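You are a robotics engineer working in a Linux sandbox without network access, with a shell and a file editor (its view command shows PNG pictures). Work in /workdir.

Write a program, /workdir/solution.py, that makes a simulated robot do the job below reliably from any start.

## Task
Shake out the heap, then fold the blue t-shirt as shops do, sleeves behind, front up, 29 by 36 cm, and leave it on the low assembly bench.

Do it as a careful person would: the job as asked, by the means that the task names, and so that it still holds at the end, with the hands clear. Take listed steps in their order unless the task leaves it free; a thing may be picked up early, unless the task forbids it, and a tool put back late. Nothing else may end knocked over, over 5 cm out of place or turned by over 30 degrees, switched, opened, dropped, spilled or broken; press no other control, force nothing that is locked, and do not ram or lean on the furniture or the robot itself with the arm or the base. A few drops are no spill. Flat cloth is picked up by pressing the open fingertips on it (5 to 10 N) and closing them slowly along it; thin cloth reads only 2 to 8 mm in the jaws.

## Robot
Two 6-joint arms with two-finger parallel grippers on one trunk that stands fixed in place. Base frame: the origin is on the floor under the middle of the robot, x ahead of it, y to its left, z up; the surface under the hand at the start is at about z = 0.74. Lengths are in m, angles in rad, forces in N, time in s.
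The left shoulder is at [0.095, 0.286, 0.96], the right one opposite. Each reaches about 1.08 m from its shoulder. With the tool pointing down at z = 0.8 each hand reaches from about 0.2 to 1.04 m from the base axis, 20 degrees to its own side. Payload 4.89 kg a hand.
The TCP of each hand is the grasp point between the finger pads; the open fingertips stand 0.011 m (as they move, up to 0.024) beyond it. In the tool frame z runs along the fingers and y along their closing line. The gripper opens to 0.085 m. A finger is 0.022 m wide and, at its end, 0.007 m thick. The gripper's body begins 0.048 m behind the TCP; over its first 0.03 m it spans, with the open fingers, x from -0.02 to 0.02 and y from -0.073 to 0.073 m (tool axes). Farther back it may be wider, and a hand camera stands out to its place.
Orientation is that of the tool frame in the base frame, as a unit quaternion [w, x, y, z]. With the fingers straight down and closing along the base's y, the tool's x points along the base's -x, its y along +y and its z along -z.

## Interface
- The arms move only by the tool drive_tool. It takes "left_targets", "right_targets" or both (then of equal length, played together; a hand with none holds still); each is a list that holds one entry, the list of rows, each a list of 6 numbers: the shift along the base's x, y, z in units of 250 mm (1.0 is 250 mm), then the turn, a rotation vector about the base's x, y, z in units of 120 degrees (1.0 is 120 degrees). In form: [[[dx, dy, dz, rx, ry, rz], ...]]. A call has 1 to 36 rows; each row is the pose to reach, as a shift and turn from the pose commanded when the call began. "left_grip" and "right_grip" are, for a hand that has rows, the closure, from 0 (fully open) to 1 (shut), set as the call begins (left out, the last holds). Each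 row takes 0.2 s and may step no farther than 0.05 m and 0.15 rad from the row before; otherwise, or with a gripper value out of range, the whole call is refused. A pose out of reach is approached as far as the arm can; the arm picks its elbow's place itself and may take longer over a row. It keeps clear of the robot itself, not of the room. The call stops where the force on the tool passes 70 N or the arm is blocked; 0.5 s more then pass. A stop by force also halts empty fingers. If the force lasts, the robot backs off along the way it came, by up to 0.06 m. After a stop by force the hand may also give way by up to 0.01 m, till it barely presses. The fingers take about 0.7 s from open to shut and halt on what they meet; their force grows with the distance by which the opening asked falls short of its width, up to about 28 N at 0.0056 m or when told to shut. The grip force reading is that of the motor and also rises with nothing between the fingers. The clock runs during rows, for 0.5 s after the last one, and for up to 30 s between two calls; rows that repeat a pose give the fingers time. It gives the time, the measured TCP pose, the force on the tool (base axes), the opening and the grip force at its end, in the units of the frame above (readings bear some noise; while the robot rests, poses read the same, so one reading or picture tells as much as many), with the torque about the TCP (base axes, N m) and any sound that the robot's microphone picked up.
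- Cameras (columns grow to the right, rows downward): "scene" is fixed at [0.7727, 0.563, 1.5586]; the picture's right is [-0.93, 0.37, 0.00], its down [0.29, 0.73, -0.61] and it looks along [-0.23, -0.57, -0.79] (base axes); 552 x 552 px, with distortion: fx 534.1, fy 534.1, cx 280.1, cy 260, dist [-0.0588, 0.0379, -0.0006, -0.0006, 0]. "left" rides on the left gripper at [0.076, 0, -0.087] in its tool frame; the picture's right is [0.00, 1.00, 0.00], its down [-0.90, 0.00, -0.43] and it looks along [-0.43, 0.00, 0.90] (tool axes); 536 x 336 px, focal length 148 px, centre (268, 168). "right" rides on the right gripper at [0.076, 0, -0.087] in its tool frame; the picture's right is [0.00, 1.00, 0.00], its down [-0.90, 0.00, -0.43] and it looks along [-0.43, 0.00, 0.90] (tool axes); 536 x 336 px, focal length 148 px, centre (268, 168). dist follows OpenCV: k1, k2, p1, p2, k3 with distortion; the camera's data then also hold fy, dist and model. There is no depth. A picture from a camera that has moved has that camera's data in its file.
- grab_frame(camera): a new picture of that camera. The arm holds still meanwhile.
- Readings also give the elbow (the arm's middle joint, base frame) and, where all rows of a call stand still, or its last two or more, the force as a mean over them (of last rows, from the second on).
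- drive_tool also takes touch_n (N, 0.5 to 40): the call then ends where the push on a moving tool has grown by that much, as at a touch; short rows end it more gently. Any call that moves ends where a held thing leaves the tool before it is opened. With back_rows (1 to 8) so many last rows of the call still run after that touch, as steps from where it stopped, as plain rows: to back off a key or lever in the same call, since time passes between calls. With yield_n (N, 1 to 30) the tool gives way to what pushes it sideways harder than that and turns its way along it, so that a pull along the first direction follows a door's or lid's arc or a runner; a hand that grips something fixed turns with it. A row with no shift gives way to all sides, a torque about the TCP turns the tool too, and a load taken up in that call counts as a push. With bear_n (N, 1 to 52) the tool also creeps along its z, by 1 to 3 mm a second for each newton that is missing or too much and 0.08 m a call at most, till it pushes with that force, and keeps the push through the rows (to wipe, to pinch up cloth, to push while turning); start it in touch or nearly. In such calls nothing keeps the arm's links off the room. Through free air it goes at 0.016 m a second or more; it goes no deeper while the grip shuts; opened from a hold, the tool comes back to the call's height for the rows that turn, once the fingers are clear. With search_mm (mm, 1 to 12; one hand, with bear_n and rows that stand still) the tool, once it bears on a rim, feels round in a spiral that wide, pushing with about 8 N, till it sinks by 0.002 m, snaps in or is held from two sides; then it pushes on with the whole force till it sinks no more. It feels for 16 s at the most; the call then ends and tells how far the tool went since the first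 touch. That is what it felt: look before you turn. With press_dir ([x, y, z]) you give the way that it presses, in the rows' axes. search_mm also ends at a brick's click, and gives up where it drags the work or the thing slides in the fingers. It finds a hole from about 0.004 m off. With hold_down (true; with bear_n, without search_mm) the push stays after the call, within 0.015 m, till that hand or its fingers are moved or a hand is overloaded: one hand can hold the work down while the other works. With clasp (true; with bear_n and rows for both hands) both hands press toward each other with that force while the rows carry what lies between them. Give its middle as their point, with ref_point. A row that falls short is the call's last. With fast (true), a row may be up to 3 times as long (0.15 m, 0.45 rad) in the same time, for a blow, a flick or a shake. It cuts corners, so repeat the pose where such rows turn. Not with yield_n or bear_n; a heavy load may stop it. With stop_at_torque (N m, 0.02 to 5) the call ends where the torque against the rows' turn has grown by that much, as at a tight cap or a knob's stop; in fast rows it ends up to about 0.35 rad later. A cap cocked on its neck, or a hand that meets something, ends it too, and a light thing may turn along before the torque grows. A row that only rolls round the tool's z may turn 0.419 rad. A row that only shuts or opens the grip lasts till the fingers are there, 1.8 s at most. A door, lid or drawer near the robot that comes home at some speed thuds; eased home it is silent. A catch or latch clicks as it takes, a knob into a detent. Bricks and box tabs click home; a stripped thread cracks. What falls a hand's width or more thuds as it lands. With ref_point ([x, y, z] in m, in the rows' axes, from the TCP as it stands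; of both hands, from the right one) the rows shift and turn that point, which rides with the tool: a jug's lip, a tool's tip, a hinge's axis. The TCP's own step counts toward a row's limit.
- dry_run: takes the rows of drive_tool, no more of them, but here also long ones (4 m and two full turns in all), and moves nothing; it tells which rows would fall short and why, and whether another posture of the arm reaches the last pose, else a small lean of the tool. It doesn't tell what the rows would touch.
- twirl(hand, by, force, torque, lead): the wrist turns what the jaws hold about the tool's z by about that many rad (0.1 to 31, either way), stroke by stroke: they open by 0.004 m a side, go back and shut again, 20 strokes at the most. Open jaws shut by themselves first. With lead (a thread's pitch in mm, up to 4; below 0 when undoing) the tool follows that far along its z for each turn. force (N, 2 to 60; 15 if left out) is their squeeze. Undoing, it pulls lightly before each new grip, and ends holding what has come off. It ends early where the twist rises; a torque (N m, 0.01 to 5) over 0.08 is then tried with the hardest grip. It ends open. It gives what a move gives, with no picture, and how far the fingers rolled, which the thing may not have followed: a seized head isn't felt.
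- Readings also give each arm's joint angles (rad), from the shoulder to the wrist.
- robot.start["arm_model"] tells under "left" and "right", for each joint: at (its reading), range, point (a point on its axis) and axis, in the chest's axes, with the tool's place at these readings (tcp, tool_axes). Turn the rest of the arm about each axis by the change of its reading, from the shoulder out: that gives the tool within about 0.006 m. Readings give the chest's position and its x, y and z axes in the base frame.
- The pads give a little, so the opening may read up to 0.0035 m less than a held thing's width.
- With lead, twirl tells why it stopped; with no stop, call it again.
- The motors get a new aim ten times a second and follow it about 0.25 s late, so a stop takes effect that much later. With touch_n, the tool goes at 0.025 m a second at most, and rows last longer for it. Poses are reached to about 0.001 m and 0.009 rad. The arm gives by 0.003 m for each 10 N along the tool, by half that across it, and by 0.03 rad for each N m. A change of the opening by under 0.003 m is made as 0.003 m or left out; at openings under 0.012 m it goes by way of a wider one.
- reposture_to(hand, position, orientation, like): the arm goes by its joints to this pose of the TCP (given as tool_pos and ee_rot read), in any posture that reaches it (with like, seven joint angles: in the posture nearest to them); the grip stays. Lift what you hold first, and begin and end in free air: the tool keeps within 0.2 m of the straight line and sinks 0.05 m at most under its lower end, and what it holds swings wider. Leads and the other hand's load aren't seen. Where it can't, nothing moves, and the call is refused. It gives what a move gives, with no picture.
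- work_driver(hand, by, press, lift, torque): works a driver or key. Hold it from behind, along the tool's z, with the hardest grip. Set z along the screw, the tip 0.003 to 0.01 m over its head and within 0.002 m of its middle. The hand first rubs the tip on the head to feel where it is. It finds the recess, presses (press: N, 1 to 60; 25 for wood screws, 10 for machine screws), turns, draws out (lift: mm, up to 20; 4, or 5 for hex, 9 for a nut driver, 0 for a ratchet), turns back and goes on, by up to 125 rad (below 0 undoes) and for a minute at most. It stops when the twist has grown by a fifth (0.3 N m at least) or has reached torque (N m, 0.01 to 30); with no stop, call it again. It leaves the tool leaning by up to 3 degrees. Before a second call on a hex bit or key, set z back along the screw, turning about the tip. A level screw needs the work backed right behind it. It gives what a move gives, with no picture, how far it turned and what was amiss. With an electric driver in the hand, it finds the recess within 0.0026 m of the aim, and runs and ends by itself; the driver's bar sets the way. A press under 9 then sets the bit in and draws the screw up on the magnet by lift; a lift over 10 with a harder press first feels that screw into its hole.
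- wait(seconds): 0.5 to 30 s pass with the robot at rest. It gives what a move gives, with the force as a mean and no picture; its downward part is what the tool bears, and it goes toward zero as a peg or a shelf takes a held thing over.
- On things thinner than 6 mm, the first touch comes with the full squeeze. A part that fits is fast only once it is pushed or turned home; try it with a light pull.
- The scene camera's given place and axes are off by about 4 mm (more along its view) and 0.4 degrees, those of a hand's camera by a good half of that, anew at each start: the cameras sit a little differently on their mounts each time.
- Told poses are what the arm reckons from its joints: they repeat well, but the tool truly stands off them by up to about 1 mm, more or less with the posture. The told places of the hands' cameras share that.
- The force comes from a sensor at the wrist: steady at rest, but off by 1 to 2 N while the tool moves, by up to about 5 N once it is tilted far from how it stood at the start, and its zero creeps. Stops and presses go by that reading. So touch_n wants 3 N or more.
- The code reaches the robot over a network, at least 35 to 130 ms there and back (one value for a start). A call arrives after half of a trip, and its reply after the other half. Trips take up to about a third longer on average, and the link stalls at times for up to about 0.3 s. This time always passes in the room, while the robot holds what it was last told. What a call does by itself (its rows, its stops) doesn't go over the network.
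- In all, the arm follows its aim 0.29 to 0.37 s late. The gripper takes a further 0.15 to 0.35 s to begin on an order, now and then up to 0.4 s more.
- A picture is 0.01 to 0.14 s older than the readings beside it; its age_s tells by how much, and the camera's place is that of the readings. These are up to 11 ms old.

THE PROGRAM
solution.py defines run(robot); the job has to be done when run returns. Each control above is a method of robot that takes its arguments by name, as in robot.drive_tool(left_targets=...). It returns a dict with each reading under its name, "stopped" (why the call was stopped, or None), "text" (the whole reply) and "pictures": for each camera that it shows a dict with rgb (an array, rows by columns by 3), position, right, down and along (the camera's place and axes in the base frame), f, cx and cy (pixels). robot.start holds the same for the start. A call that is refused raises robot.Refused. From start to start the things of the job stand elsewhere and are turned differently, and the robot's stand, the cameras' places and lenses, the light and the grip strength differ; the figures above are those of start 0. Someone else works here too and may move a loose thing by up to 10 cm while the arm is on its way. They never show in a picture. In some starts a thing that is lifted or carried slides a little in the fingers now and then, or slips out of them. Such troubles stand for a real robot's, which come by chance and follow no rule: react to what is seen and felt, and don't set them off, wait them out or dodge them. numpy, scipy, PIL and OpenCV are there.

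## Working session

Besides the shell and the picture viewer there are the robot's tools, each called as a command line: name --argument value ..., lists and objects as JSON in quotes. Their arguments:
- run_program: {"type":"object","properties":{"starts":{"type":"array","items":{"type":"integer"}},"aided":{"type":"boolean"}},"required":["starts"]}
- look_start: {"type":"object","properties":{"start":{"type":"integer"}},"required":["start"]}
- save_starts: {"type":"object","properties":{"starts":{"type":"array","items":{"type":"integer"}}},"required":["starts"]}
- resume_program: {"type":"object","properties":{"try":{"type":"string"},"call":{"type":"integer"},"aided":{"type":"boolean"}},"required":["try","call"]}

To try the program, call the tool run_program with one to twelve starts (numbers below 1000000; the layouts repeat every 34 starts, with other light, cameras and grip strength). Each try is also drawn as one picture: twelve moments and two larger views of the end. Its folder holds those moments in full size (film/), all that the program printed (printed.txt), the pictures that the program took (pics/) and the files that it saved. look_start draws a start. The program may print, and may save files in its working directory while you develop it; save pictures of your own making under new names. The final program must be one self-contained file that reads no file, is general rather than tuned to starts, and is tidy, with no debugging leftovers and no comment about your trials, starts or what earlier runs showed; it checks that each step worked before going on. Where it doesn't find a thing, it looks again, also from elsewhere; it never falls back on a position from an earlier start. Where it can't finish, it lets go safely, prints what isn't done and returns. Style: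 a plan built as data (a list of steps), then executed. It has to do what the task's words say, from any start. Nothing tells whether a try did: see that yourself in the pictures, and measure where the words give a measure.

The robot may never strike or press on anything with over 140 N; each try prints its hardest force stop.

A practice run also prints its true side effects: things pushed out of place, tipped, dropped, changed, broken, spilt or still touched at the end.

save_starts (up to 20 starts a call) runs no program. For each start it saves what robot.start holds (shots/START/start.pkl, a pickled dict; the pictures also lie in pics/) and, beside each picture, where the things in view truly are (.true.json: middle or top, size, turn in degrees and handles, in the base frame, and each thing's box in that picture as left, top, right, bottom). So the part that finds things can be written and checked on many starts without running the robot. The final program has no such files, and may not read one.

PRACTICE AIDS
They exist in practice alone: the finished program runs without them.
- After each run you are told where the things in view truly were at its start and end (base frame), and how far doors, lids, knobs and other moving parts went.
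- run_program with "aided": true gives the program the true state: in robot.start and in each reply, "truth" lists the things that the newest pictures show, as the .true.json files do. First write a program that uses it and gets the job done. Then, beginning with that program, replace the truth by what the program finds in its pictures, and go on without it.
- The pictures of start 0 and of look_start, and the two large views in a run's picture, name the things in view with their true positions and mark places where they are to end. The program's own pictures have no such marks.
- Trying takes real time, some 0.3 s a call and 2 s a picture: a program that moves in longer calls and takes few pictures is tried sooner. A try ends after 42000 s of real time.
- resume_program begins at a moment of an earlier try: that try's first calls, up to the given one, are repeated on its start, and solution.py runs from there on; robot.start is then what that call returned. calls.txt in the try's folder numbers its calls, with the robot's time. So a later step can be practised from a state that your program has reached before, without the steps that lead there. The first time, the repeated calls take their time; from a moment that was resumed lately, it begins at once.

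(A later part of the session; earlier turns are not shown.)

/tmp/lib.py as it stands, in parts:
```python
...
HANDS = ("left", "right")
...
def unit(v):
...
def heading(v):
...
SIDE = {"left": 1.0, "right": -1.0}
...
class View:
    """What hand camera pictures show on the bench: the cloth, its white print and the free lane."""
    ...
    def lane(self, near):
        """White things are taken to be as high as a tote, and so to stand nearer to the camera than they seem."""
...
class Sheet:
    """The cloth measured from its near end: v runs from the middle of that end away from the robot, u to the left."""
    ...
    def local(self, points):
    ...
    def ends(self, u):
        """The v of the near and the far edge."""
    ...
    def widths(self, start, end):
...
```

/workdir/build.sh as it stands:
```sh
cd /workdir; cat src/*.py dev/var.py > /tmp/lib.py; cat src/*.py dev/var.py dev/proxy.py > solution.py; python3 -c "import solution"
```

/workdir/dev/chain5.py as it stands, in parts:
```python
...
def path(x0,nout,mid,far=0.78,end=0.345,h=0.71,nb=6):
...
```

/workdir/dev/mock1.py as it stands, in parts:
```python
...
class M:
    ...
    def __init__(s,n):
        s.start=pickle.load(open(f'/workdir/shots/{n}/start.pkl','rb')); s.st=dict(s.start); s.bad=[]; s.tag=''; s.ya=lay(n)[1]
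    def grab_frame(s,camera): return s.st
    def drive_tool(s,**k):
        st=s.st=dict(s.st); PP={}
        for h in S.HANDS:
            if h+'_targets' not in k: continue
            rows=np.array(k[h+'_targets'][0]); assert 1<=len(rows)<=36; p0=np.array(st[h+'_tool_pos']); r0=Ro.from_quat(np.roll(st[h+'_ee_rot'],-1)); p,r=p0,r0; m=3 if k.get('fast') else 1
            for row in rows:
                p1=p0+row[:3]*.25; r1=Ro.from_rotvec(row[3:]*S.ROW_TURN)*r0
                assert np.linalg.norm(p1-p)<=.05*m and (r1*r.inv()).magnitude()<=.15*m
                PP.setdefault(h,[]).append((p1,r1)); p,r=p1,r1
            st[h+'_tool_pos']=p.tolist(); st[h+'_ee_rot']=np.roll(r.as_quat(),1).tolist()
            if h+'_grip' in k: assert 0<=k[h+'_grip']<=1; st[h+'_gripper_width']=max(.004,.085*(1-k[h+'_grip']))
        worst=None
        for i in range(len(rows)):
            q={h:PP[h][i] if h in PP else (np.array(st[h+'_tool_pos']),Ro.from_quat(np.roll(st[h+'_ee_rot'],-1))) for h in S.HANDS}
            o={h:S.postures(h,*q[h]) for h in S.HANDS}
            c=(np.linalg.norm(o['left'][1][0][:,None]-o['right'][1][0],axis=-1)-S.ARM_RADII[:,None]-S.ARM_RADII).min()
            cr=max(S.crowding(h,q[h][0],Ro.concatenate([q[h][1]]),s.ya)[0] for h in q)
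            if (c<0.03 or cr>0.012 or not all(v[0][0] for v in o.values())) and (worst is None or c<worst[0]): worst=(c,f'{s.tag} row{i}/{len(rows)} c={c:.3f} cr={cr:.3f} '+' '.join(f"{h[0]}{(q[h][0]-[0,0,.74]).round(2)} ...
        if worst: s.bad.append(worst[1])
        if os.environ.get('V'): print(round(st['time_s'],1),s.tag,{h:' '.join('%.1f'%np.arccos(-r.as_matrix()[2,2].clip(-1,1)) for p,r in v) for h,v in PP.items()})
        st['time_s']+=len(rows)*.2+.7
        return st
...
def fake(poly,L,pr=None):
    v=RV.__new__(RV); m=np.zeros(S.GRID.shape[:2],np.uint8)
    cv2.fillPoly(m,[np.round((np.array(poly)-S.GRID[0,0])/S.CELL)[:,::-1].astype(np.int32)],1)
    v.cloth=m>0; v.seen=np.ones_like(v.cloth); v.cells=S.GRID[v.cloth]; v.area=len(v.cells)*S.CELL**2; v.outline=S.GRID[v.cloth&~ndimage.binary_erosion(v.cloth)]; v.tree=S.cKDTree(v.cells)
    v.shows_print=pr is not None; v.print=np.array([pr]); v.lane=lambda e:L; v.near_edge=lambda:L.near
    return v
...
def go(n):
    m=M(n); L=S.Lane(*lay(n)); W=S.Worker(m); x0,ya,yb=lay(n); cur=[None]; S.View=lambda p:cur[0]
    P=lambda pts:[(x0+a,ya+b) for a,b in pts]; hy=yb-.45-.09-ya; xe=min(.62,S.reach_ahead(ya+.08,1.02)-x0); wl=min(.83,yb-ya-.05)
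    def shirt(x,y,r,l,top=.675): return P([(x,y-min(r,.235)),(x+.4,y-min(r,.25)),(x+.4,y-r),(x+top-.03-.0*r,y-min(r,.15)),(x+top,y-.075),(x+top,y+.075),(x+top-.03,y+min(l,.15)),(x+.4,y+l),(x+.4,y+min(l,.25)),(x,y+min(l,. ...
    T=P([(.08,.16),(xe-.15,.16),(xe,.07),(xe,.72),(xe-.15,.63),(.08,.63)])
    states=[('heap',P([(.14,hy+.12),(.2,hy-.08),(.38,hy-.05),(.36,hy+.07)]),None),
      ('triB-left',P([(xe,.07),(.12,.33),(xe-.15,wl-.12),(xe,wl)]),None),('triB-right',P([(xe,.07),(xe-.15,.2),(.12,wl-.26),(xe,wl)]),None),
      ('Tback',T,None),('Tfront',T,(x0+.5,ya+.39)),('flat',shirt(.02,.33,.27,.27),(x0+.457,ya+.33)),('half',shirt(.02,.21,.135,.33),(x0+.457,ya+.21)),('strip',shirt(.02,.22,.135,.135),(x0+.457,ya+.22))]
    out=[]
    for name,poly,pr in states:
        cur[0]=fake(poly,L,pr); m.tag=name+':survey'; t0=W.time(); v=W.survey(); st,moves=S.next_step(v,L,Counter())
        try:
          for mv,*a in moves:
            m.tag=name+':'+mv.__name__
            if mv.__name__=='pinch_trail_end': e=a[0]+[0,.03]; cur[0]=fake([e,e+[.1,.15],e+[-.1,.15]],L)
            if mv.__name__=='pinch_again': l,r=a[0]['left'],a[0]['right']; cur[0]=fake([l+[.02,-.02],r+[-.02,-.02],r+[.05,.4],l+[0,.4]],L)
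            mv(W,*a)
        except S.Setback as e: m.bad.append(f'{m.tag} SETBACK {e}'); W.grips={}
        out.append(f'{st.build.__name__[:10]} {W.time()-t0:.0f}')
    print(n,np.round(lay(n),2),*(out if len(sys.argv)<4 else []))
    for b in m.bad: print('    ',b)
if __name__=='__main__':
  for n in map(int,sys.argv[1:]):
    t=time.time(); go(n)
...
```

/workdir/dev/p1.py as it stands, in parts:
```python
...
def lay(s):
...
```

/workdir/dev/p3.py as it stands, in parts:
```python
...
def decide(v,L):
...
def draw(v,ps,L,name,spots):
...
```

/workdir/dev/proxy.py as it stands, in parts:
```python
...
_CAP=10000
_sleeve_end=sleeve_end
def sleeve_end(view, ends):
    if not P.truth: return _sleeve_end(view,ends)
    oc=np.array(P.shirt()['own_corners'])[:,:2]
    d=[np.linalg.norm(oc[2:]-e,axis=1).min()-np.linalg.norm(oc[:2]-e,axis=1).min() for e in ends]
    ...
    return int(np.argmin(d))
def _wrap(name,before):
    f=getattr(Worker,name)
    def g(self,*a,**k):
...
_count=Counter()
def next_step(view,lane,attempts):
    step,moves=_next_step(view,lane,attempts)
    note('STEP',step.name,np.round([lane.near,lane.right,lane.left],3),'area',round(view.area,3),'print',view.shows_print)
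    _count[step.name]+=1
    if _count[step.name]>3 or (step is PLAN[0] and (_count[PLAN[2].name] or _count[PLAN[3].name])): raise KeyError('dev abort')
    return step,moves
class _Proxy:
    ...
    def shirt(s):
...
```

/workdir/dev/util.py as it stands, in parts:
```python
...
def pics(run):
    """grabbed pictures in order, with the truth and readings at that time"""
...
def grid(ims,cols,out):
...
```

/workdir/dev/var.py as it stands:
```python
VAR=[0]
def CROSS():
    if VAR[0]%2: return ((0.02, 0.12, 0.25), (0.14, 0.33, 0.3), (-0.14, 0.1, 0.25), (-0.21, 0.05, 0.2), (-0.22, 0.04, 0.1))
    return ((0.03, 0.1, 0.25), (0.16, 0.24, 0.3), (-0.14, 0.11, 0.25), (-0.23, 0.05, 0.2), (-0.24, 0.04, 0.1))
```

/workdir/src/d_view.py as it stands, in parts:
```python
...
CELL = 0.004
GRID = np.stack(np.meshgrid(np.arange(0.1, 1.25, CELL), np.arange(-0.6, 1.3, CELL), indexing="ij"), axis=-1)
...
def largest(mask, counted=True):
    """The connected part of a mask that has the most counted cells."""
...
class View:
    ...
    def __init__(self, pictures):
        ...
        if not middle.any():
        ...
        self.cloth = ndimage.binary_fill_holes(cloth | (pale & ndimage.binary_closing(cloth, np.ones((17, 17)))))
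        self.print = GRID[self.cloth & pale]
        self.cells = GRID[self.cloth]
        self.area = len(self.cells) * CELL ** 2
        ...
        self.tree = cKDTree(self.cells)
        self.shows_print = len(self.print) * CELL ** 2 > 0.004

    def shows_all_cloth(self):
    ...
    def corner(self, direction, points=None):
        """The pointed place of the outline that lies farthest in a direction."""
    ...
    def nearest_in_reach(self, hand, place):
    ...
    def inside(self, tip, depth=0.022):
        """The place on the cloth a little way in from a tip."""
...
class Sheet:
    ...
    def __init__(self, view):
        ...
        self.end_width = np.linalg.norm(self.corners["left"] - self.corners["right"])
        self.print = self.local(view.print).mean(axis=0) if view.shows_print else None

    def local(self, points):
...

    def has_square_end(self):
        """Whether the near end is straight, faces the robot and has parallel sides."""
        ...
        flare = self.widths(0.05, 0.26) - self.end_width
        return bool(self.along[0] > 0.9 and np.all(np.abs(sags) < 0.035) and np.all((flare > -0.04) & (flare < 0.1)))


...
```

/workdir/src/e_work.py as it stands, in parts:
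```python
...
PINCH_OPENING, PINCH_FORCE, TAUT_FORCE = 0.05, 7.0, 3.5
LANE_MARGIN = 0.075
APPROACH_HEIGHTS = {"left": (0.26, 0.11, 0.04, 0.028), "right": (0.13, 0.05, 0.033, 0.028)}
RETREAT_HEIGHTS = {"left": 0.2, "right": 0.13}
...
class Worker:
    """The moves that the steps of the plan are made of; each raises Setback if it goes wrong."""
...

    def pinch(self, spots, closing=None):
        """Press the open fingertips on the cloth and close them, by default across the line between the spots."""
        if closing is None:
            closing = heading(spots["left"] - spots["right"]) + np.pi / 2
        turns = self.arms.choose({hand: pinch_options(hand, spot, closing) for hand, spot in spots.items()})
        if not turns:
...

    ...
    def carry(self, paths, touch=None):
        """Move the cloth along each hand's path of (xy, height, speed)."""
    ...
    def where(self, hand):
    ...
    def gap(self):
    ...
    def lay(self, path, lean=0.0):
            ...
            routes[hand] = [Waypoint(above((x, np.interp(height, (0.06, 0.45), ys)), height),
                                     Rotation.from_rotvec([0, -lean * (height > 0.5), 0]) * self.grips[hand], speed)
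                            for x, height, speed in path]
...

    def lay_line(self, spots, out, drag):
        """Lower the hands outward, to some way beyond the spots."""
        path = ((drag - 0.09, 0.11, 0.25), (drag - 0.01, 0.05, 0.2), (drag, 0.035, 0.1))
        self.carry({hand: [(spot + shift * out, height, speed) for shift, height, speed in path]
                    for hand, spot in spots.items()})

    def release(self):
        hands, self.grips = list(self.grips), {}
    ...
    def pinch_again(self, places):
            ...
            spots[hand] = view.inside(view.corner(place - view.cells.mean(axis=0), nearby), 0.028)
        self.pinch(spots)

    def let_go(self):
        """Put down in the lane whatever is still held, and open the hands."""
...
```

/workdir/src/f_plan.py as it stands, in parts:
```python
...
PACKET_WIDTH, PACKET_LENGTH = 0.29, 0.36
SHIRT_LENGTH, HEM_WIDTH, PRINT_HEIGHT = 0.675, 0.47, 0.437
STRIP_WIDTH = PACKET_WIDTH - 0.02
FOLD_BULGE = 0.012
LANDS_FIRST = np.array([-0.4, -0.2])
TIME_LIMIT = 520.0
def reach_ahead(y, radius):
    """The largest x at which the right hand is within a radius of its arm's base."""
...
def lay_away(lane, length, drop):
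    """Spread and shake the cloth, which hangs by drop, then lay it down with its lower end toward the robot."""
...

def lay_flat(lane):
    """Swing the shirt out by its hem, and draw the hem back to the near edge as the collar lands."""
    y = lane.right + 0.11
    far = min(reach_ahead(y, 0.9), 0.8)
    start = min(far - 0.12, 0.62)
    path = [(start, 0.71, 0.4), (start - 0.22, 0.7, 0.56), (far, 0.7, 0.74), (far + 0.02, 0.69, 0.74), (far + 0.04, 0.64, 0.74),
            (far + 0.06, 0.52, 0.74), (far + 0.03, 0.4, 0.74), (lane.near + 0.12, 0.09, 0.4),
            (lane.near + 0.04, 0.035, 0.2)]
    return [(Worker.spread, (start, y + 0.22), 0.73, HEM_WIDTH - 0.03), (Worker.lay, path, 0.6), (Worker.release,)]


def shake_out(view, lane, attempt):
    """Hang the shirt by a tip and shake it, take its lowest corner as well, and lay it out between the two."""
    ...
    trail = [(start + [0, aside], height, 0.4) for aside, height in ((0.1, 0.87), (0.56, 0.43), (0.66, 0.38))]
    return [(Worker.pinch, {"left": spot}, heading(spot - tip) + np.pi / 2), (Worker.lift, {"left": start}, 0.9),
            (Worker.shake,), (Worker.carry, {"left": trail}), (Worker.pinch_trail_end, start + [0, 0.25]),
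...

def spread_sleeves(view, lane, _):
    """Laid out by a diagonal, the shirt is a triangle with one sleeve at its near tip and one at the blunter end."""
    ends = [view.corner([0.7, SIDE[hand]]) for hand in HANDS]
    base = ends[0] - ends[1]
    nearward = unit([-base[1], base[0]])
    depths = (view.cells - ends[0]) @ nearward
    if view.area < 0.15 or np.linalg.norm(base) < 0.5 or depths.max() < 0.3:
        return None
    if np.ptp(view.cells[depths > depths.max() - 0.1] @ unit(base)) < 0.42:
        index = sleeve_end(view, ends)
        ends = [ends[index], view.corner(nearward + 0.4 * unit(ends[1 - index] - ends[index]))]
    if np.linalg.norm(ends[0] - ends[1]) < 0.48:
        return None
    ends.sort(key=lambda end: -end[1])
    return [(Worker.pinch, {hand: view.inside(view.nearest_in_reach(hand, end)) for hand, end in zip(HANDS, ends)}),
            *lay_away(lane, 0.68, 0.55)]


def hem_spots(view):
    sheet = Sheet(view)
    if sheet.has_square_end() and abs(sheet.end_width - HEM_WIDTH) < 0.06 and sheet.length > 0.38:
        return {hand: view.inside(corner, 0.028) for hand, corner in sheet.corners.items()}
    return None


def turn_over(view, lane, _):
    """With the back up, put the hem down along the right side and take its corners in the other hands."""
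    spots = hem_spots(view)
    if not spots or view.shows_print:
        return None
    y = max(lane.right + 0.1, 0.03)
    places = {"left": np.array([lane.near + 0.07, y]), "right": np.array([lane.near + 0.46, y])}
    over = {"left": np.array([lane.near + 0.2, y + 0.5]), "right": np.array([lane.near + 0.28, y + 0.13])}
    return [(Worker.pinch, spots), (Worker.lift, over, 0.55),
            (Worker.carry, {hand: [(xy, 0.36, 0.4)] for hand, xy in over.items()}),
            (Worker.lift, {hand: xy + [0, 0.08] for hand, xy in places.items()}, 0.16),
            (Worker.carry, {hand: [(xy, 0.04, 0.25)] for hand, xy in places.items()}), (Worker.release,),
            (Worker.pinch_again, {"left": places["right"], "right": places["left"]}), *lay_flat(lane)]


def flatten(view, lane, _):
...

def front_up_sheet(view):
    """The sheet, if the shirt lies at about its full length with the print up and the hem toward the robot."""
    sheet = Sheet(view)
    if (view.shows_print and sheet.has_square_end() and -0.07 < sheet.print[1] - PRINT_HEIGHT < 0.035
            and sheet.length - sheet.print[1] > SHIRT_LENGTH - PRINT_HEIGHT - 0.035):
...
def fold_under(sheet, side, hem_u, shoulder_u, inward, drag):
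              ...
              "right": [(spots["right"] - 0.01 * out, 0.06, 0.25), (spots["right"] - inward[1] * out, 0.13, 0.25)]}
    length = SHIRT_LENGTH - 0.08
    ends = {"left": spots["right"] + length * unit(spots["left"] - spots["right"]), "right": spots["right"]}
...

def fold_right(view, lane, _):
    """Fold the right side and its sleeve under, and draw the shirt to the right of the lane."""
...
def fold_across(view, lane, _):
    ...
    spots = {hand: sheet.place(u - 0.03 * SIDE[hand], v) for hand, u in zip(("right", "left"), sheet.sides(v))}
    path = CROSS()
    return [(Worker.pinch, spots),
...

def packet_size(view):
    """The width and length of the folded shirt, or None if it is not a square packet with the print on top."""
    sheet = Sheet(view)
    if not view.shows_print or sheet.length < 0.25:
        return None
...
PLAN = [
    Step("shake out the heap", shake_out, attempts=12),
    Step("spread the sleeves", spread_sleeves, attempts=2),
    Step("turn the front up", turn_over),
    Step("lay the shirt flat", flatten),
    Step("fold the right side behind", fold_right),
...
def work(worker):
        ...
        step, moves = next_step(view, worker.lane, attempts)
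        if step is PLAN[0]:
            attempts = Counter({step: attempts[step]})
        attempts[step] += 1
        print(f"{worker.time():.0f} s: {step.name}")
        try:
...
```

View /workdir/v/a.png

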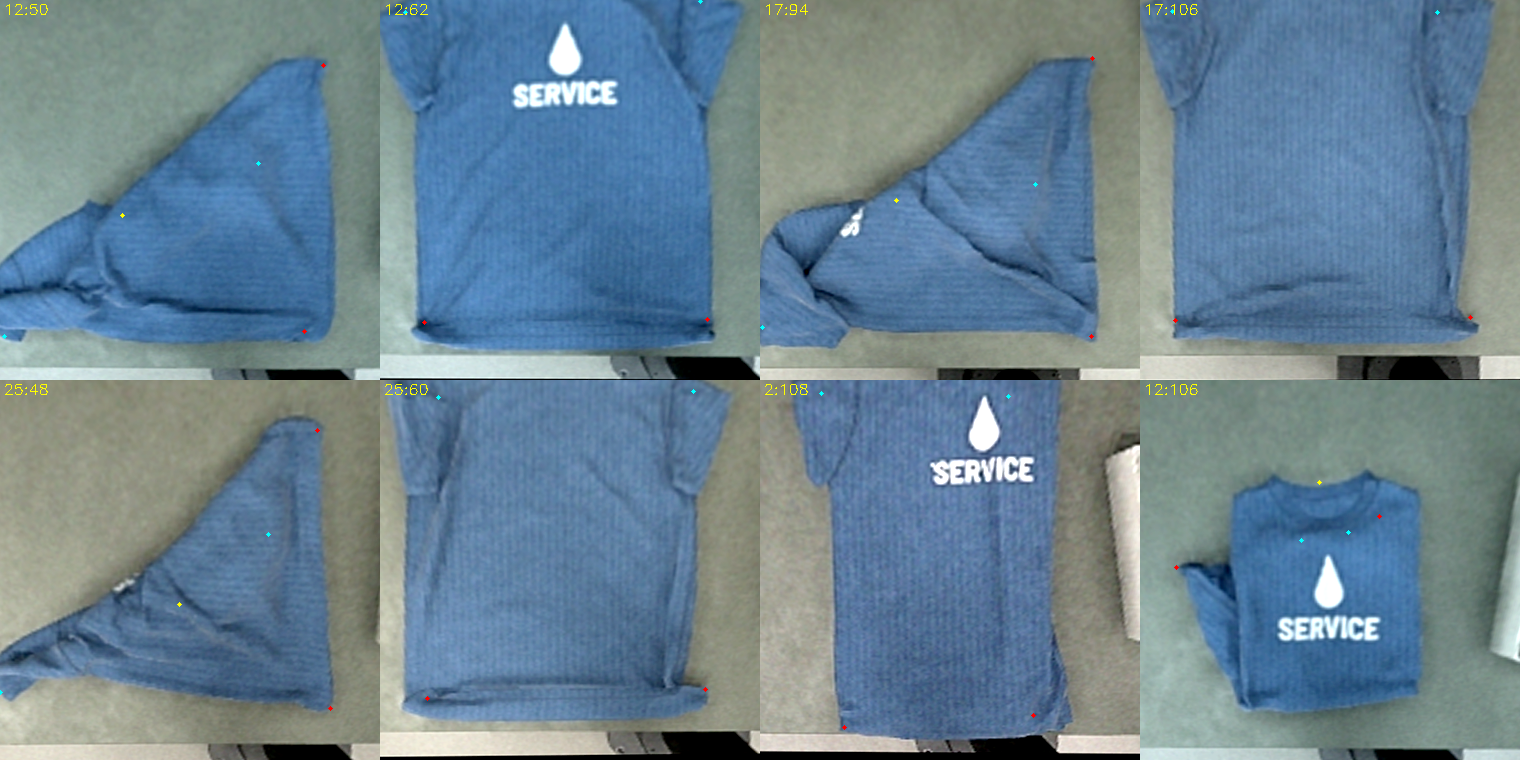

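```bash
cd /workdir; ls src_old; grep -n "inside\|closing" src_old/f*.py src_old/e*.py | head -20; grep -n "stretch" runs/005_start13/log.txt runs/005_start4/log.txt runs/005_start9/log.txt runs/009_start13/log.txt| cut -c1-190; cat dev/p1.py; cat > dev/p4.py <<'E'
import sys,time; sys.path[:0]=['dev','/tmp','.']
from p1 import *
def views(run):
    s=int(run.split('start')[-1].split('_')[0]); P=[p for p in pics('keep/'+run) if p['cam']=='left']; G=[]
    for p in P:
        if G and p['n']==G[-1][-1]['n']+2: G[-1].append(p)
        else: G.append([p])
    for g in G:
        v=S.View(g); yield s,g,v,S.View(g[:1]).lane(lay(s)[0])
if __name__=='__main__':
  for run in sys.argv[1:]:
    for s,g,v,L in views(run):
        if v.area<0.09: continue
        sh=S.Sheet(v); sags=np.array([sh.ends(u)[0] for u in np.linspace(-0.4,0.4,9)*sh.end_width]); fl=sh.widths(.05,.26)-sh.end_width
        pr=sh.local(v.print) if len(v.print) else np.zeros((1,2))
        print(f"{s}:{g[0]['n']} A{v.area:.3f} w{sh.end_width:.3f} L{sh.length:.3f} al{sh.along[0]:.2f} sag{sags.min():.3f}/{sags.max():.3f} fl{fl.min():.3f}/{fl.max():.3f} white{len(v.print)*16e-6:.4f} c{pr.mean(0).round(3)} ptp{np.ptp(pr,axis=0).round(3)} vmin{pr[:,1].min():.3f} hemx{sh.origin[0]-L.near:.3f}")
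E
python3 dev/p4.py 011_start{12,3,2,7,17,25}
```

```text
a_head.py
b_kin.py
c_motion.py
import sys,time; sys.path[:0]=['dev','/tmp','.']
from util import *
import lib as S
import json
def lay(s):
    s%=34
    T={t['name']:t for f in ('left','right','scene') for t in json.load(open(f'/workdir/shots/{s}/pics/000_{f}.true.json'))['things']}
    b=T['low assembly bench']['top']; t=T['white laundry tote']; a=np.radians(t['yaw'])
    return b[0]-.4, t['centre'][1]+.145*abs(np.sin(a))+.106*abs(np.cos(a)), b[1]+.45
def show(v,ps,L=None):
    c,_=S.onto_bench(ps); im=(255*(c/255)**.7).astype(np.uint8)
    o=v.cloth&~S.ndimage.binary_erosion(v.cloth); im[o]=(255,255,0)
    im[v.cloth&(v.brightness>.25)]=(255,0,255)
    odd=((np.abs(v.blueness) > 0.2) | (np.abs(v.greenness) > 0.1) | (v.brightness > 0.55))&~v.cloth&v.seen
    im[odd,0]=255
    if L:
        im[int((L.near-.1)/S.CELL)]=(0,255,0)
        for y in (L.right,L.left): im[:,int((y+.6)/S.CELL)]=(0,255,0)
    return np.ascontiguousarray(im[::-1,::-1])
if __name__=='__main__':
  ims=[]
  for s in (0,1,4,9,13,15,17,18,21,22,23,32):
    out=[]
    for p in pics(f'runs/005_start{s}'):
        if p['n'] in (2,28,44,60):
            t=time.time(); v=S.View([p]); L=v.lane(v.near_edge() if lay(s)[0]<.25 else lay(s)[0]); dt=time.time()-t
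            out.append('%s %.2f %.2f|'%((np.array([L.near,L.right,L.left])-lay(s)).round(3),v.brightness[S.within((L.near+.03,.9),(lay(s)[1]+.02,lay(s)[2]))&~S.ndimage.binary_dilation(v.cloth,iterations=3)].max(),np.percentile(v.brightness[v.seen&S.within((L.near+.03,.9),(lay(s)[1]-.2,lay(s)[1]))],80)))
            if p['n'] in (2,60): ims.append(label(show(v,[p],L)[20:,40:-60].copy(),s))
    print(s,*out,round(dt,2))
  grid(ims,6,'v/a.png')
12:24 A0.185 w0.472 L0.528 al0.91 sag-0.057/-0.006 fl0.041/0.122 white0.0041 c[0.069 0.156] ptp[0.148 0.083] vmin0.104 hemx0.281
12:39 A0.242 w0.463 L0.531 al0.99 sag-0.009/-0.002 fl0.014/0.026 white0.0010 c[0.039 0.445] ptp[0.029 0.038] vmin0.424 hemx0.127
12:50 A0.158 w0.533 L0.444 al1.00 sag-0.023/-0.002 fl-0.234/0.026 white0.0000 c[0. 0.] ptp[0. 0.] vmin0.000 hemx0.045
12:62 A0.288 w0.468 L0.583 al1.00 sag-0.023/-0.013 fl-0.002/0.002 white0.0085 c[0.002 0.405] ptp[0.16  0.129] vmin0.361 hemx0.019
12:74 A0.302 w0.464 L0.641 al1.00 sag-0.007/0.011 fl0.010/0.010 white0.0085 c[0.019 0.41 ] ptp[0.288 0.508] vmin-0.007 hemx-0.013
12:86 A0.236 w0.367 L0.649 al0.99 sag-0.009/0.006 fl0.002/0.006 white0.0081 c[-0.01   0.422] ptp[0.15  0.141] vmin0.370 hemx0.003
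12:98 A0.175 w0.284 L0.645 al1.00 sag-0.008/0.010 fl-0.010/0.018 white0.0078 c[-0.019  0.427] ptp[0.149 0.139] vmin0.379 hemx0.019
12:106 A0.115 w0.277 L0.358 al1.00 sag-0.015/-0.003 fl0.022/0.099 white0.0070 c[-0.01   0.137] ptp[0.157 0.134] vmin0.089 hemx0.065
3:24 A0.168 w0.641 L0.339 al0.87 sag-0.119/-0.032 fl-0.453/-0.009 white0.0000 c[0. 0.] ptp[0. 0.] vmin0.000 hemx0.501
3:39 A0.278 w0.455 L0.563 al0.99 sag-0.015/-0.004 fl0.015/0.023 white0.0038 c[-0.029  0.401] ptp[0.147 0.034] vmin0.386 hemx0.159
3:52 A0.149 w0.508 L0.448 al1.00 sag0.003/0.035 fl-0.218/0.026 white0.0009 c[0.099 0.184] ptp[0.036 0.036] vmin0.168 hemx0.025
3:64 A0.291 w0.480 L0.593 al1.00 sag-0.020/-0.014 fl-0.026/-0.002 white0.0000 c[0. 0.] ptp[0. 0.] vmin0.000 hemx0.021
3:75 A0.171 w0.542 L0.426 al1.00 sag-0.024/-0.002 fl-0.135/0.026 white0.0000 c[0. 0.] ptp[0. 0.] vmin0.000 hemx0.059
3:87 A0.238 w0.428 L0.530 al1.00 sag-0.024/-0.010 fl-0.002/0.006 white0.0086 c[-0.033  0.409] ptp[0.16  0.131] vmin0.366 hemx0.019
3:99 A0.300 w0.432 L0.624 al1.00 sag-0.016/-0.007 fl0.018/0.038 white0.0084 c[-0.003  0.393] ptp[0.156 0.13 ] vmin0.350 hemx0.021
3:111 A0.248 w0.334 L0.648 al0.99 sag-0.014/-0.001 fl0.034/0.047 white0.0078 c[0.002 0.415] ptp[0.15 0.14] vmin0.359 hemx0.041
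3:123 A0.171 w0.224 L0.655 al1.00 sag-0.004/0.004 fl0.026/0.046 white0.0081 c[0.006 0.428] ptp[0.152 0.134] vmin0.378 hemx0.033
3:133 A0.123 w0.272 L0.364 al1.00 sag-0.013/-0.001 fl0.026/0.114 white0.0074 c[0.022 0.133] ptp[0.152 0.132] vmin0.084 hemx0.089
2:24 A0.165 w0.448 L0.445 al0.84 sag-0.004/0.048 fl-0.049/0.144 white0.0000 c[0. 0.] ptp[0. 0.] vmin0.000 hemx0.443
2:39 A0.226 w0.493 L0.422 al1.00 sag-0.002/0.078 fl0.046/0.122 white0.0000 c[0. 0.] ptp[0. 0.] vmin0.000 hemx0.265
2:50 A0.225 w0.496 L0.423 al1.00 sag0.001/0.081 fl0.046/0.110 white0.0000 c[0. 0.] ptp[0. 0.] vmin0.000 hemx0.277
2:74 A0.277 w0.477 L0.526 al1.00 sag-0.012/-0.006 fl0.006/0.010 white0.0073 c[-0.009  0.429] ptp[0.161 0.125] vmin0.388 hemx0.157
2:86 A0.274 w0.456 L0.584 al1.00 sag-0.000/0.010 fl0.018/0.022 white0.0078 c[-0.005  0.431] ptp[0.156 0.128] vmin0.390 hemx0.015
2:98 A0.322 w0.460 L0.662 al1.00 sag-0.004/0.002 fl0.018/0.026 white0.0077 c[0.    0.425] ptp[0.156 0.129] vmin0.385 hemx0.007
2:108 A0.245 w0.360 L0.659 al1.00 sag-0.028/-0.007 fl-0.018/0.002 white0.0075 c[-0.061  0.424] ptp[0.156 0.131] vmin0.382 hemx0.005
2:118 A0.191 w0.323 L0.671 al0.99 sag-0.009/0.010 fl-0.042/-0.001 white0.0076 c[-0.079  0.433] ptp[0.156 0.133] vmin0.386 hemx-0.001
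7:24 A0.204 w0.474 L0.513 al0.88 sag-0.060/-0.010 fl-0.071/0.149 white0.0050 c[0.085 0.139] ptp[0.152 0.087] vmin0.090 hemx0.351
7:35 A0.206 w0.469 L0.520 al0.88 sag-0.055/-0.003 fl-0.059/0.136 white0.0049 c[0.085 0.146] ptp[0.152 0.087] vmin0.095 hemx0.345
7:50 A0.244 w0.458 L0.508 al1.00 sag-0.009/-0.002 fl0.018/0.026 white0.0004 c[0.035 0.456] ptp[0.02  0.025] vmin0.441 hemx0.195
7:61 A0.133 w0.536 L0.428 al1.00 sag-0.023/0.001 fl-0.290/-0.042 white0.0000 c[0. 0.] ptp[0. 0.] vmin0.000 hemx0.071
7:73 A0.259 w0.464 L0.615 al1.00 sag-0.020/-0.010 fl-0.054/-0.046 white0.0076 c[-0.004  0.404] ptp[0.156 0.125] vmin0.365 hemx0.023
17:24 A0.138 w0.440 L0.446 al0.80 sag-0.031/0.037 fl-0.126/0.065 white0.0000 c[0. 0.] ptp[0. 0.] vmin0.000 hemx0.475
17:48 A0.123 w0.492 L0.204 al1.00 sag-0.137/0.011 flnan/nan white0.0000 c[0. 0.] ptp[0. 0.] vmin0.000 hemx0.447
17:70 A0.196 w0.462 L0.488 al0.91 sag-0.079/-0.015 fl-0.050/0.127 white0.0000 c[0. 0.] ptp[0. 0.] vmin0.000 hemx0.279
17:83 A0.255 w0.477 L0.526 al1.00 sag-0.012/-0.007 fl0.006/0.010 white0.0000 c[0. 0.] ptp[0. 0.] vmin0.000 hemx0.135
17:94 A0.158 w0.524 L0.445 al1.00 sag-0.007/0.025 fl-0.206/0.018 white0.0007 c[0.116 0.184] ptp[0.028 0.032] vmin0.170 hemx0.031
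17:106 A0.288 w0.472 L0.590 al1.00 sag-0.018/-0.006 fl-0.026/-0.002 white0.0000 c[0. 0.] ptp[0. 0.] vmin0.000 hemx0.023
17:117 A0.159 w0.561 L0.417 al1.00 sag-0.039/-0.021 fl-0.215/-0.018 white0.0000 c[0. 0.] ptp[0. 0.] vmin0.000 hemx0.081
25:24 A0.170 w0.630 L0.345 al0.88 sag-0.115/-0.035 fl-0.411/0.025 white0.0000 c[0. 0.] ptp[0. 0.] vmin0.000 hemx0.457
25:37 A0.267 w0.448 L0.548 al1.00 sag-0.007/-0.003 fl0.026/0.030 white0.0013 c[-0.048  0.384] ptp[0.104 0.019] vmin0.376 hemx0.093
25:48 A0.127 w0.504 L0.459 al1.00 sag0.007/0.037 fl-0.262/0.034 white0.0000 c[0. 0.] ptp[0. 0.] vmin0.000 hemx0.059
25:60 A0.273 w0.476 L0.558 al1.00 sag-0.025/-0.014 fl-0.030/-0.014 white0.0000 c[ 0.23  -0.004] ptp[0. 0.] vmin-0.004 hemx0.035
25:71 A0.139 w0.509 L0.446 al1.00 sag-0.014/0.017 fl-0.226/0.010 white0.0000 c[0. 0.] ptp[0. 0.] vmin0.000 hemx0.057
25:83 A0.270 w0.476 L0.577 al1.00 sag-0.024/-0.004 fl-0.054/-0.022 white0.0075 c[-0.03   0.363] ptp[0.324 0.452] vmin-0.005 hemx0.033
25:96 A0.304 w0.460 L0.620 al1.00 sag-0.013/-0.001 fl0.002/0.022 white0.0077 c[-0.014  0.428] ptp[0.16  0.124] vmin0.388 hemx0.073
25:108 A0.285 w0.480 L0.573 al1.00 sag-0.012/-0.005 fl-0.002/0.002 white0.0082 c[-0.026  0.406] ptp[0.153 0.134] vmin0.361 hemx0.029
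25:118 A0.309 w0.476 L0.618 al1.00 sag-0.016/-0.009 fl-0.010/0.002 white0.0080 c[-0.027  0.389] ptp[0.152 0.129] vmin0.345 hemx0.027
25:130 A0.233 w0.333 L0.671 al0.99 sag-0.007/0.010 fl0.015/0.022 white0.0073 c[-0.026  0.43 ] ptp[0.148 0.136] vmin0.379 hemx0.017grep: src_old/f*.py: No such file or directory
grep: src_old/e*.py: No such file or directory
```

```bash
cd /workdir; mkdir -p src_011; cp src/*.py src_011/; python3 - <<'E'
import re
def sub(f,a,b):
    s=open(f).read(); assert s.count(a)==1,(f,a,s.count(a)); open(f,'w').write(s.replace(a,b))
D,W,P='src/d_view.py','src/e_work.py','src/f_plan.py'
sub(D,"""        self.print = GRID[self.cloth & pale]
""","""        white = self.cloth & pale
        self.print = GRID[white & largest(ndimage.binary_dilation(white, iterations=6), white)]
""")
sub(D,"""        self.shows_print = len(self.print) * CELL ** 2 > 0.004
""","""        self.print_area = len(self.print) * CELL ** 2
""")
sub(D,"""        self.print = self.local(view.print).mean(axis=0) if view.shows_print else None
""","""        self.print = self.local(view.print).mean(axis=0) if view.print_area > 0.0002 else None
""")
sub(D,"""    def has_square_end(self):""","""    def face_up(self):
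        \"\"\"Which face is up, if that shows: a collar that has fallen over hides the print, or brings its tip to light.\"\"\"
        if self.print is None:
            return "back" if self.length > 0.56 else None
        return "back" if self.ends(self.print[0])[1] - self.print[1] < 0.04 else "front"

    def has_square_end(self):""")
sub(D,"np.all(np.abs(sags) < 0.035) and np.all((flare > -0.04) & (flare < 0.1))","np.all(np.abs(sags) < 0.04) and np.all((flare > -0.07) & (flare < 0.1))")
sub(W,'''    def pinch(self, spots, closing=None):
        """Press the open fingertips on the cloth and close them, by default across the line between the spots."""
        if closing is None:
            closing = heading(spots["left"] - spots["right"]) + np.pi / 2
''','''    def pinch(self, spots, closing):
        """Press the open fingertips on the cloth and close them at an angle to the line between the spots, or to x."""
        if len(spots) == 2:
            closing += heading(spots["left"] - spots["right"])
''')
sub(W,"LANE_MARGIN = 0.075\n","ALONG, ACROSS = 0.0, np.pi / 2\nLANE_MARGIN = 0.075\n")
sub(W,"heading(spot - tip) + np.pi / 2)","heading(spot - tip) + ACROSS)")
sub(W,"""0.028)
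        self.pinch(spots)
""","""0.028)
        self.pinch(spots, ALONG)
""")
sub(W,"Rotation.from_rotvec([0, -lean * (height > 0.5), 0]) * self.grips[hand], speed)","Rotation.from_rotvec([0, -lean * (height > 0.4), 0]) * self.grips[hand], speed)")
sub(W,'''        """Lower the hands outward, to some way beyond the spots."""
        path = ((drag - 0.09, 0.11, 0.25), (drag - 0.01, 0.05, 0.2), (drag, 0.035, 0.1))
''','''        """Lower the line between the hands outward, to some way beyond the spots, at the length that it has now."""
        line = spots["left"] - spots["right"]
        spots = {**spots, "left": spots["right"] + unit(line) * max(np.linalg.norm(line), self.gap() - 0.012)}
        path = ((drag - 0.12, 0.1, 0.25), (drag - 0.055, 0.042, 0.2), (drag, 0.034, 0.15))
''')
sub(W,'''    def release(self):''','''    def lower(self, shift, height):
        self.carry({hand: [(self.where(hand)[0] + shift, height, 0.25)] for hand in self.grips})

    def release(self):''')
s=open(P).read()
a=s.index('def lay_flat'); b=s.index('def shake_out')
s=s[:a]+'''def lay_flat(lane):
    """Swing the shirt out by its hem, and draw the hem back to the near edge as the collar lands."""
    y, end = lane.right + 0.11, lane.near + 0.06
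    far = min(reach_ahead(y, 0.9), 0.8)
    start = max(far - 0.435, 0.3)
    swing = [(start, 0.71), (far, 0.71), (far, 0.7), (far - 0.02, 0.67), (far, 0.55), (far, 0.42)]
    path = [(x, height, 0.74) for x, height in swing] + [(end + 0.2, 0.2, 0.4), (end + 0.07, 0.08, 0.4), (end, 0.035, 0.2)]
    return [(Worker.spread, (start, y + 0.22), 0.73, HEM_WIDTH - 0.03), (Worker.lay, path, 0.6), (Worker.release,)]


'''+s[b:]
s=s.replace("LANDS_FIRST = np.array([-0.4, -0.2])","LANDS_FIRST = np.array([-1.0, -0.1])")
s=s.replace("heading(spot - tip) + np.pi / 2)","heading(spot - tip) + ACROSS)")
a=s.index('def sleeve_end'); b=s.index('def front_up_sheet')
s=s[:a]+'''def spread_sleeves(view, lane, _):
    """Laid out by a diagonal, the shirt has one sleeve at its near tip and the other at the end farther from that."""
    ends = [view.corner([0.7, SIDE[hand]]) for hand in HANDS]
    base = unit(ends[0] - ends[1])
    nearward = np.array([-base[1], base[0]])
    depths = (view.cells - ends[0]) @ nearward
    if view.area < 0.15 or depths.max() < 0.3:
        return None
    pairs = [(ends[0], view.corner(nearward - 0.4 * base)), (view.corner(nearward + 0.4 * base), ends[1])]
    if view.print_area > WHOLE_PRINT and np.ptp(view.cells[depths > depths.max() - 0.1] @ base) > 0.4:
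        pair = ends
    else:
        pair = max(pairs, key=lambda pair: np.linalg.norm(pair[0] - pair[1]))
        if np.linalg.norm(pair[0] - pair[1]) < 0.55:
            return None
    spots = {hand: view.inside(view.nearest_in_reach(hand, tip), 0.026) for hand, tip in zip(HANDS, pair)}
    return [(Worker.pinch, spots, ACROSS), *lay_away(lane, 0.68, 0.55)]


def hem_spots(view, faces):
    """Where to pinch the hem, if it lies toward the robot with one of these faces up."""
    sheet = Sheet(view)
    if (sheet.has_square_end() and abs(sheet.end_width - HEM_WIDTH) < 0.06 and sheet.length > 0.38
            and sheet.face_up() in faces):
        return {hand: view.inside(corner, 0.028) for hand, corner in sheet.corners.items()}
    return None


def turn_over(view, lane, _):
    """With the back up, put the hem down along the right side and take its corners in the other hands."""
    spots = hem_spots(view, ["back"])
    if not spots:
        return None
    y = max(lane.right + 0.1, 0.03)
    places = {"left": np.array([lane.near + 0.08, y]), "right": np.array([lane.near + 0.46, y])}
    over = {"left": np.array([lane.near + 0.2, y + 0.49]), "right": np.array([lane.near + 0.28, y + 0.13])}
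    return [(Worker.pinch, spots, ALONG), (Worker.lift, over, 0.55), (Worker.lower, 0, 0.36),
            (Worker.lift, {hand: xy + [0, 0.05] for hand, xy in places.items()}, 0.16),
            (Worker.stretch, HEM_WIDTH - 0.04), (Worker.lower, [0, -0.05], 0.04), (Worker.release,),
            (Worker.pinch_again, {"left": places["right"] + [0.02, 0], "right": places["left"] - [0.02, 0]}),
            *lay_flat(lane)]


def flatten(view, lane, _):
    """Lay the shirt out at its full length by its hem."""
    spots = hem_spots(view, ["front", None])
    return spots and [(Worker.pinch, spots, ALONG), *lay_flat(lane)]


'''+s[b:]
s=s.replace("SHIRT_LENGTH, HEM_WIDTH, PRINT_HEIGHT = 0.675, 0.47, 0.437","SHIRT_LENGTH, HEM_WIDTH, PRINT_HEIGHT, WHOLE_PRINT = 0.675, 0.47, 0.437, 0.006")
s=s.replace("if (view.shows_print and sheet.has_square_end() and -0.07 <","if (view.print_area > WHOLE_PRINT and sheet.has_square_end() and -0.2 <")
s=s.replace("if not view.shows_print or sheet.length < 0.25:","if view.print_area < WHOLE_PRINT or sheet.length < 0.25:")
a=s.index('    length = SHIRT_LENGTH - 0.08'); b=s.index('def fold_right')
s=s[:a]+'''    taut = [(Worker.stretch, SHIRT_LENGTH - 0.065)] if sheet.print[1] < PRINT_HEIGHT - 0.015 else []
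    return [(Worker.pinch, spots, ACROSS), (Worker.carry, raised), *taut, (Worker.lay_line, spots, out, drag),
            (Worker.release,)]


'''+s[b:]
a=s.index('    path = CROSS()'); b=s.index('def packet_size')
s=s[:a]+'''    end = lane.near + 0.07 - min(spot[0] for spot in spots.values())
    turn = min(end + CROSS()[0], reach_ahead(spots["right"][1], 1.02) - spots["right"][0])
    path = [(0.03, 0.09, 0.25), (turn, np.interp(turn - end, (0.38, 0.51, 0.55), (0.29, 0.17, 0.13)), 0.3), (end + 0.1, CROSS()[1], 0.3),
            (end + 0.025, 0.11, 0.25), (end, 0.04, 0.15)]
    return [(Worker.pinch, spots, ACROSS),
            (Worker.carry, {hand: [(spot + ahead * sheet.along, height, speed) for ahead, height, speed in path]
                            for hand, spot in spots.items()}), (Worker.release,)]


'''+s[b:]
s=s.replace('''        if step is PLAN[0]:
            attempts = Counter({step: attempts[step]})
        attempts[step] += 1
''','''        attempts = Counter({done: attempts[done] + (done is step) for done in PLAN[:PLAN.index(step) + 1]})
''')
s=s.replace('spread_sleeves, attempts=2)','spread_sleeves, attempts=4)')
open(P,'w').write(s)
open('dev/var.py','w').write('''

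VAR=[0]
def CROSS():
    return (0.51,0.21) if VAR[0]%2 else (0.54,0.17)
''')
s=open('dev/proxy.py').read()
a=s.index('_sleeve_end=sleeve_end'); b=s.index('def _wrap')
s=s[:a]+s[b:]
s=s.replace("view.shows_print","round(view.print_area,4)")
s=s.replace("if _count[step.name]>3 or (step is PLAN[0] and (_count[PLAN[2].name] or _count[PLAN[3].name])): raise KeyError('dev abort')","if _count[step.name]>3 or (step is PLAN[0] and (_count[PLAN[2].name] or _count[PLAN[3].name])) or _count[PLAN[6].name]>1: raise KeyError('dev abort')")
open('dev/proxy.py','w').write(s)
s=open('dev/mock1.py').read()
s=s.replace("v.shows_print=pr is not None; v.print=np.array([pr])","v.print_area=0.008*(pr is not None); v.print=np.array([pr if pr is not None else [0,0]])")
s=s.replace("('Tback',T,None)","('Tback',T,(x0+xe-.02,ya+.39))")
s=s.replace("        worst=None\n","        worst=None; s.rows=PP; s.p0={h:np.array(st0[h+'_tool_pos']) for h in PP}\n        if s.tag.endswith(':lay'): s.lays.setdefault(s.tag,[]).append((s.p0,PP))\n")
s=s.replace("st=s.st=dict(s.st); PP={}","st0=s.st; st=s.st=dict(s.st); PP={}").replace("s.bad=[];","s.bad=[]; s.lays={};")
s=s.replace("    for b in m.bad: print('    ',b)\n","    for b in m.bad: print('    ',b)\n    return m\n")
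s=s.replace("shirt(.02,","shirt(.035,").replace("x0+.457","x0+.472")
open('dev/mock1.py','w').write(s)
E
sh build.sh; cat > dev/p5.py <<'E'
import sys; sys.path[:0]=['dev','/tmp','.']
from p4 import *
from p3 import decide,draw
ims=[]
for run in sys.argv[1:]:
    for s,g,v,L in views(run):
        n,sp=decide(v,L)
        if g[0]['n']>2: ims.append(draw(v,g,L,f"{s}:{g[0]['n']} {n}",sp))
grid([cv2.resize(i,None,fx=.62,fy=.62,interpolation=cv2.INTER_AREA) for i in ims],10,'v/a.png')
E
python3 dev/p5.py 011_start{12,3,2,7,17,25}; python3 dev/mock1.py 12 29 30
```

```text
12 [0.24 0.05 0.83]
29 [0.34 0.11 0.93]
30 [0.24 0.15 0.88]
     Tback:spread row10/14 c=-0.003 cr=0.000 l[0.37 0.61 0.64] r[0.3  0.27 0.63]
     Tfront:spread row9/12 c=0.007 cr=0.000 l[0.31 0.71 0.62] r[0.31 0.28 0.6 ]
cpu 4.790232181549072
```

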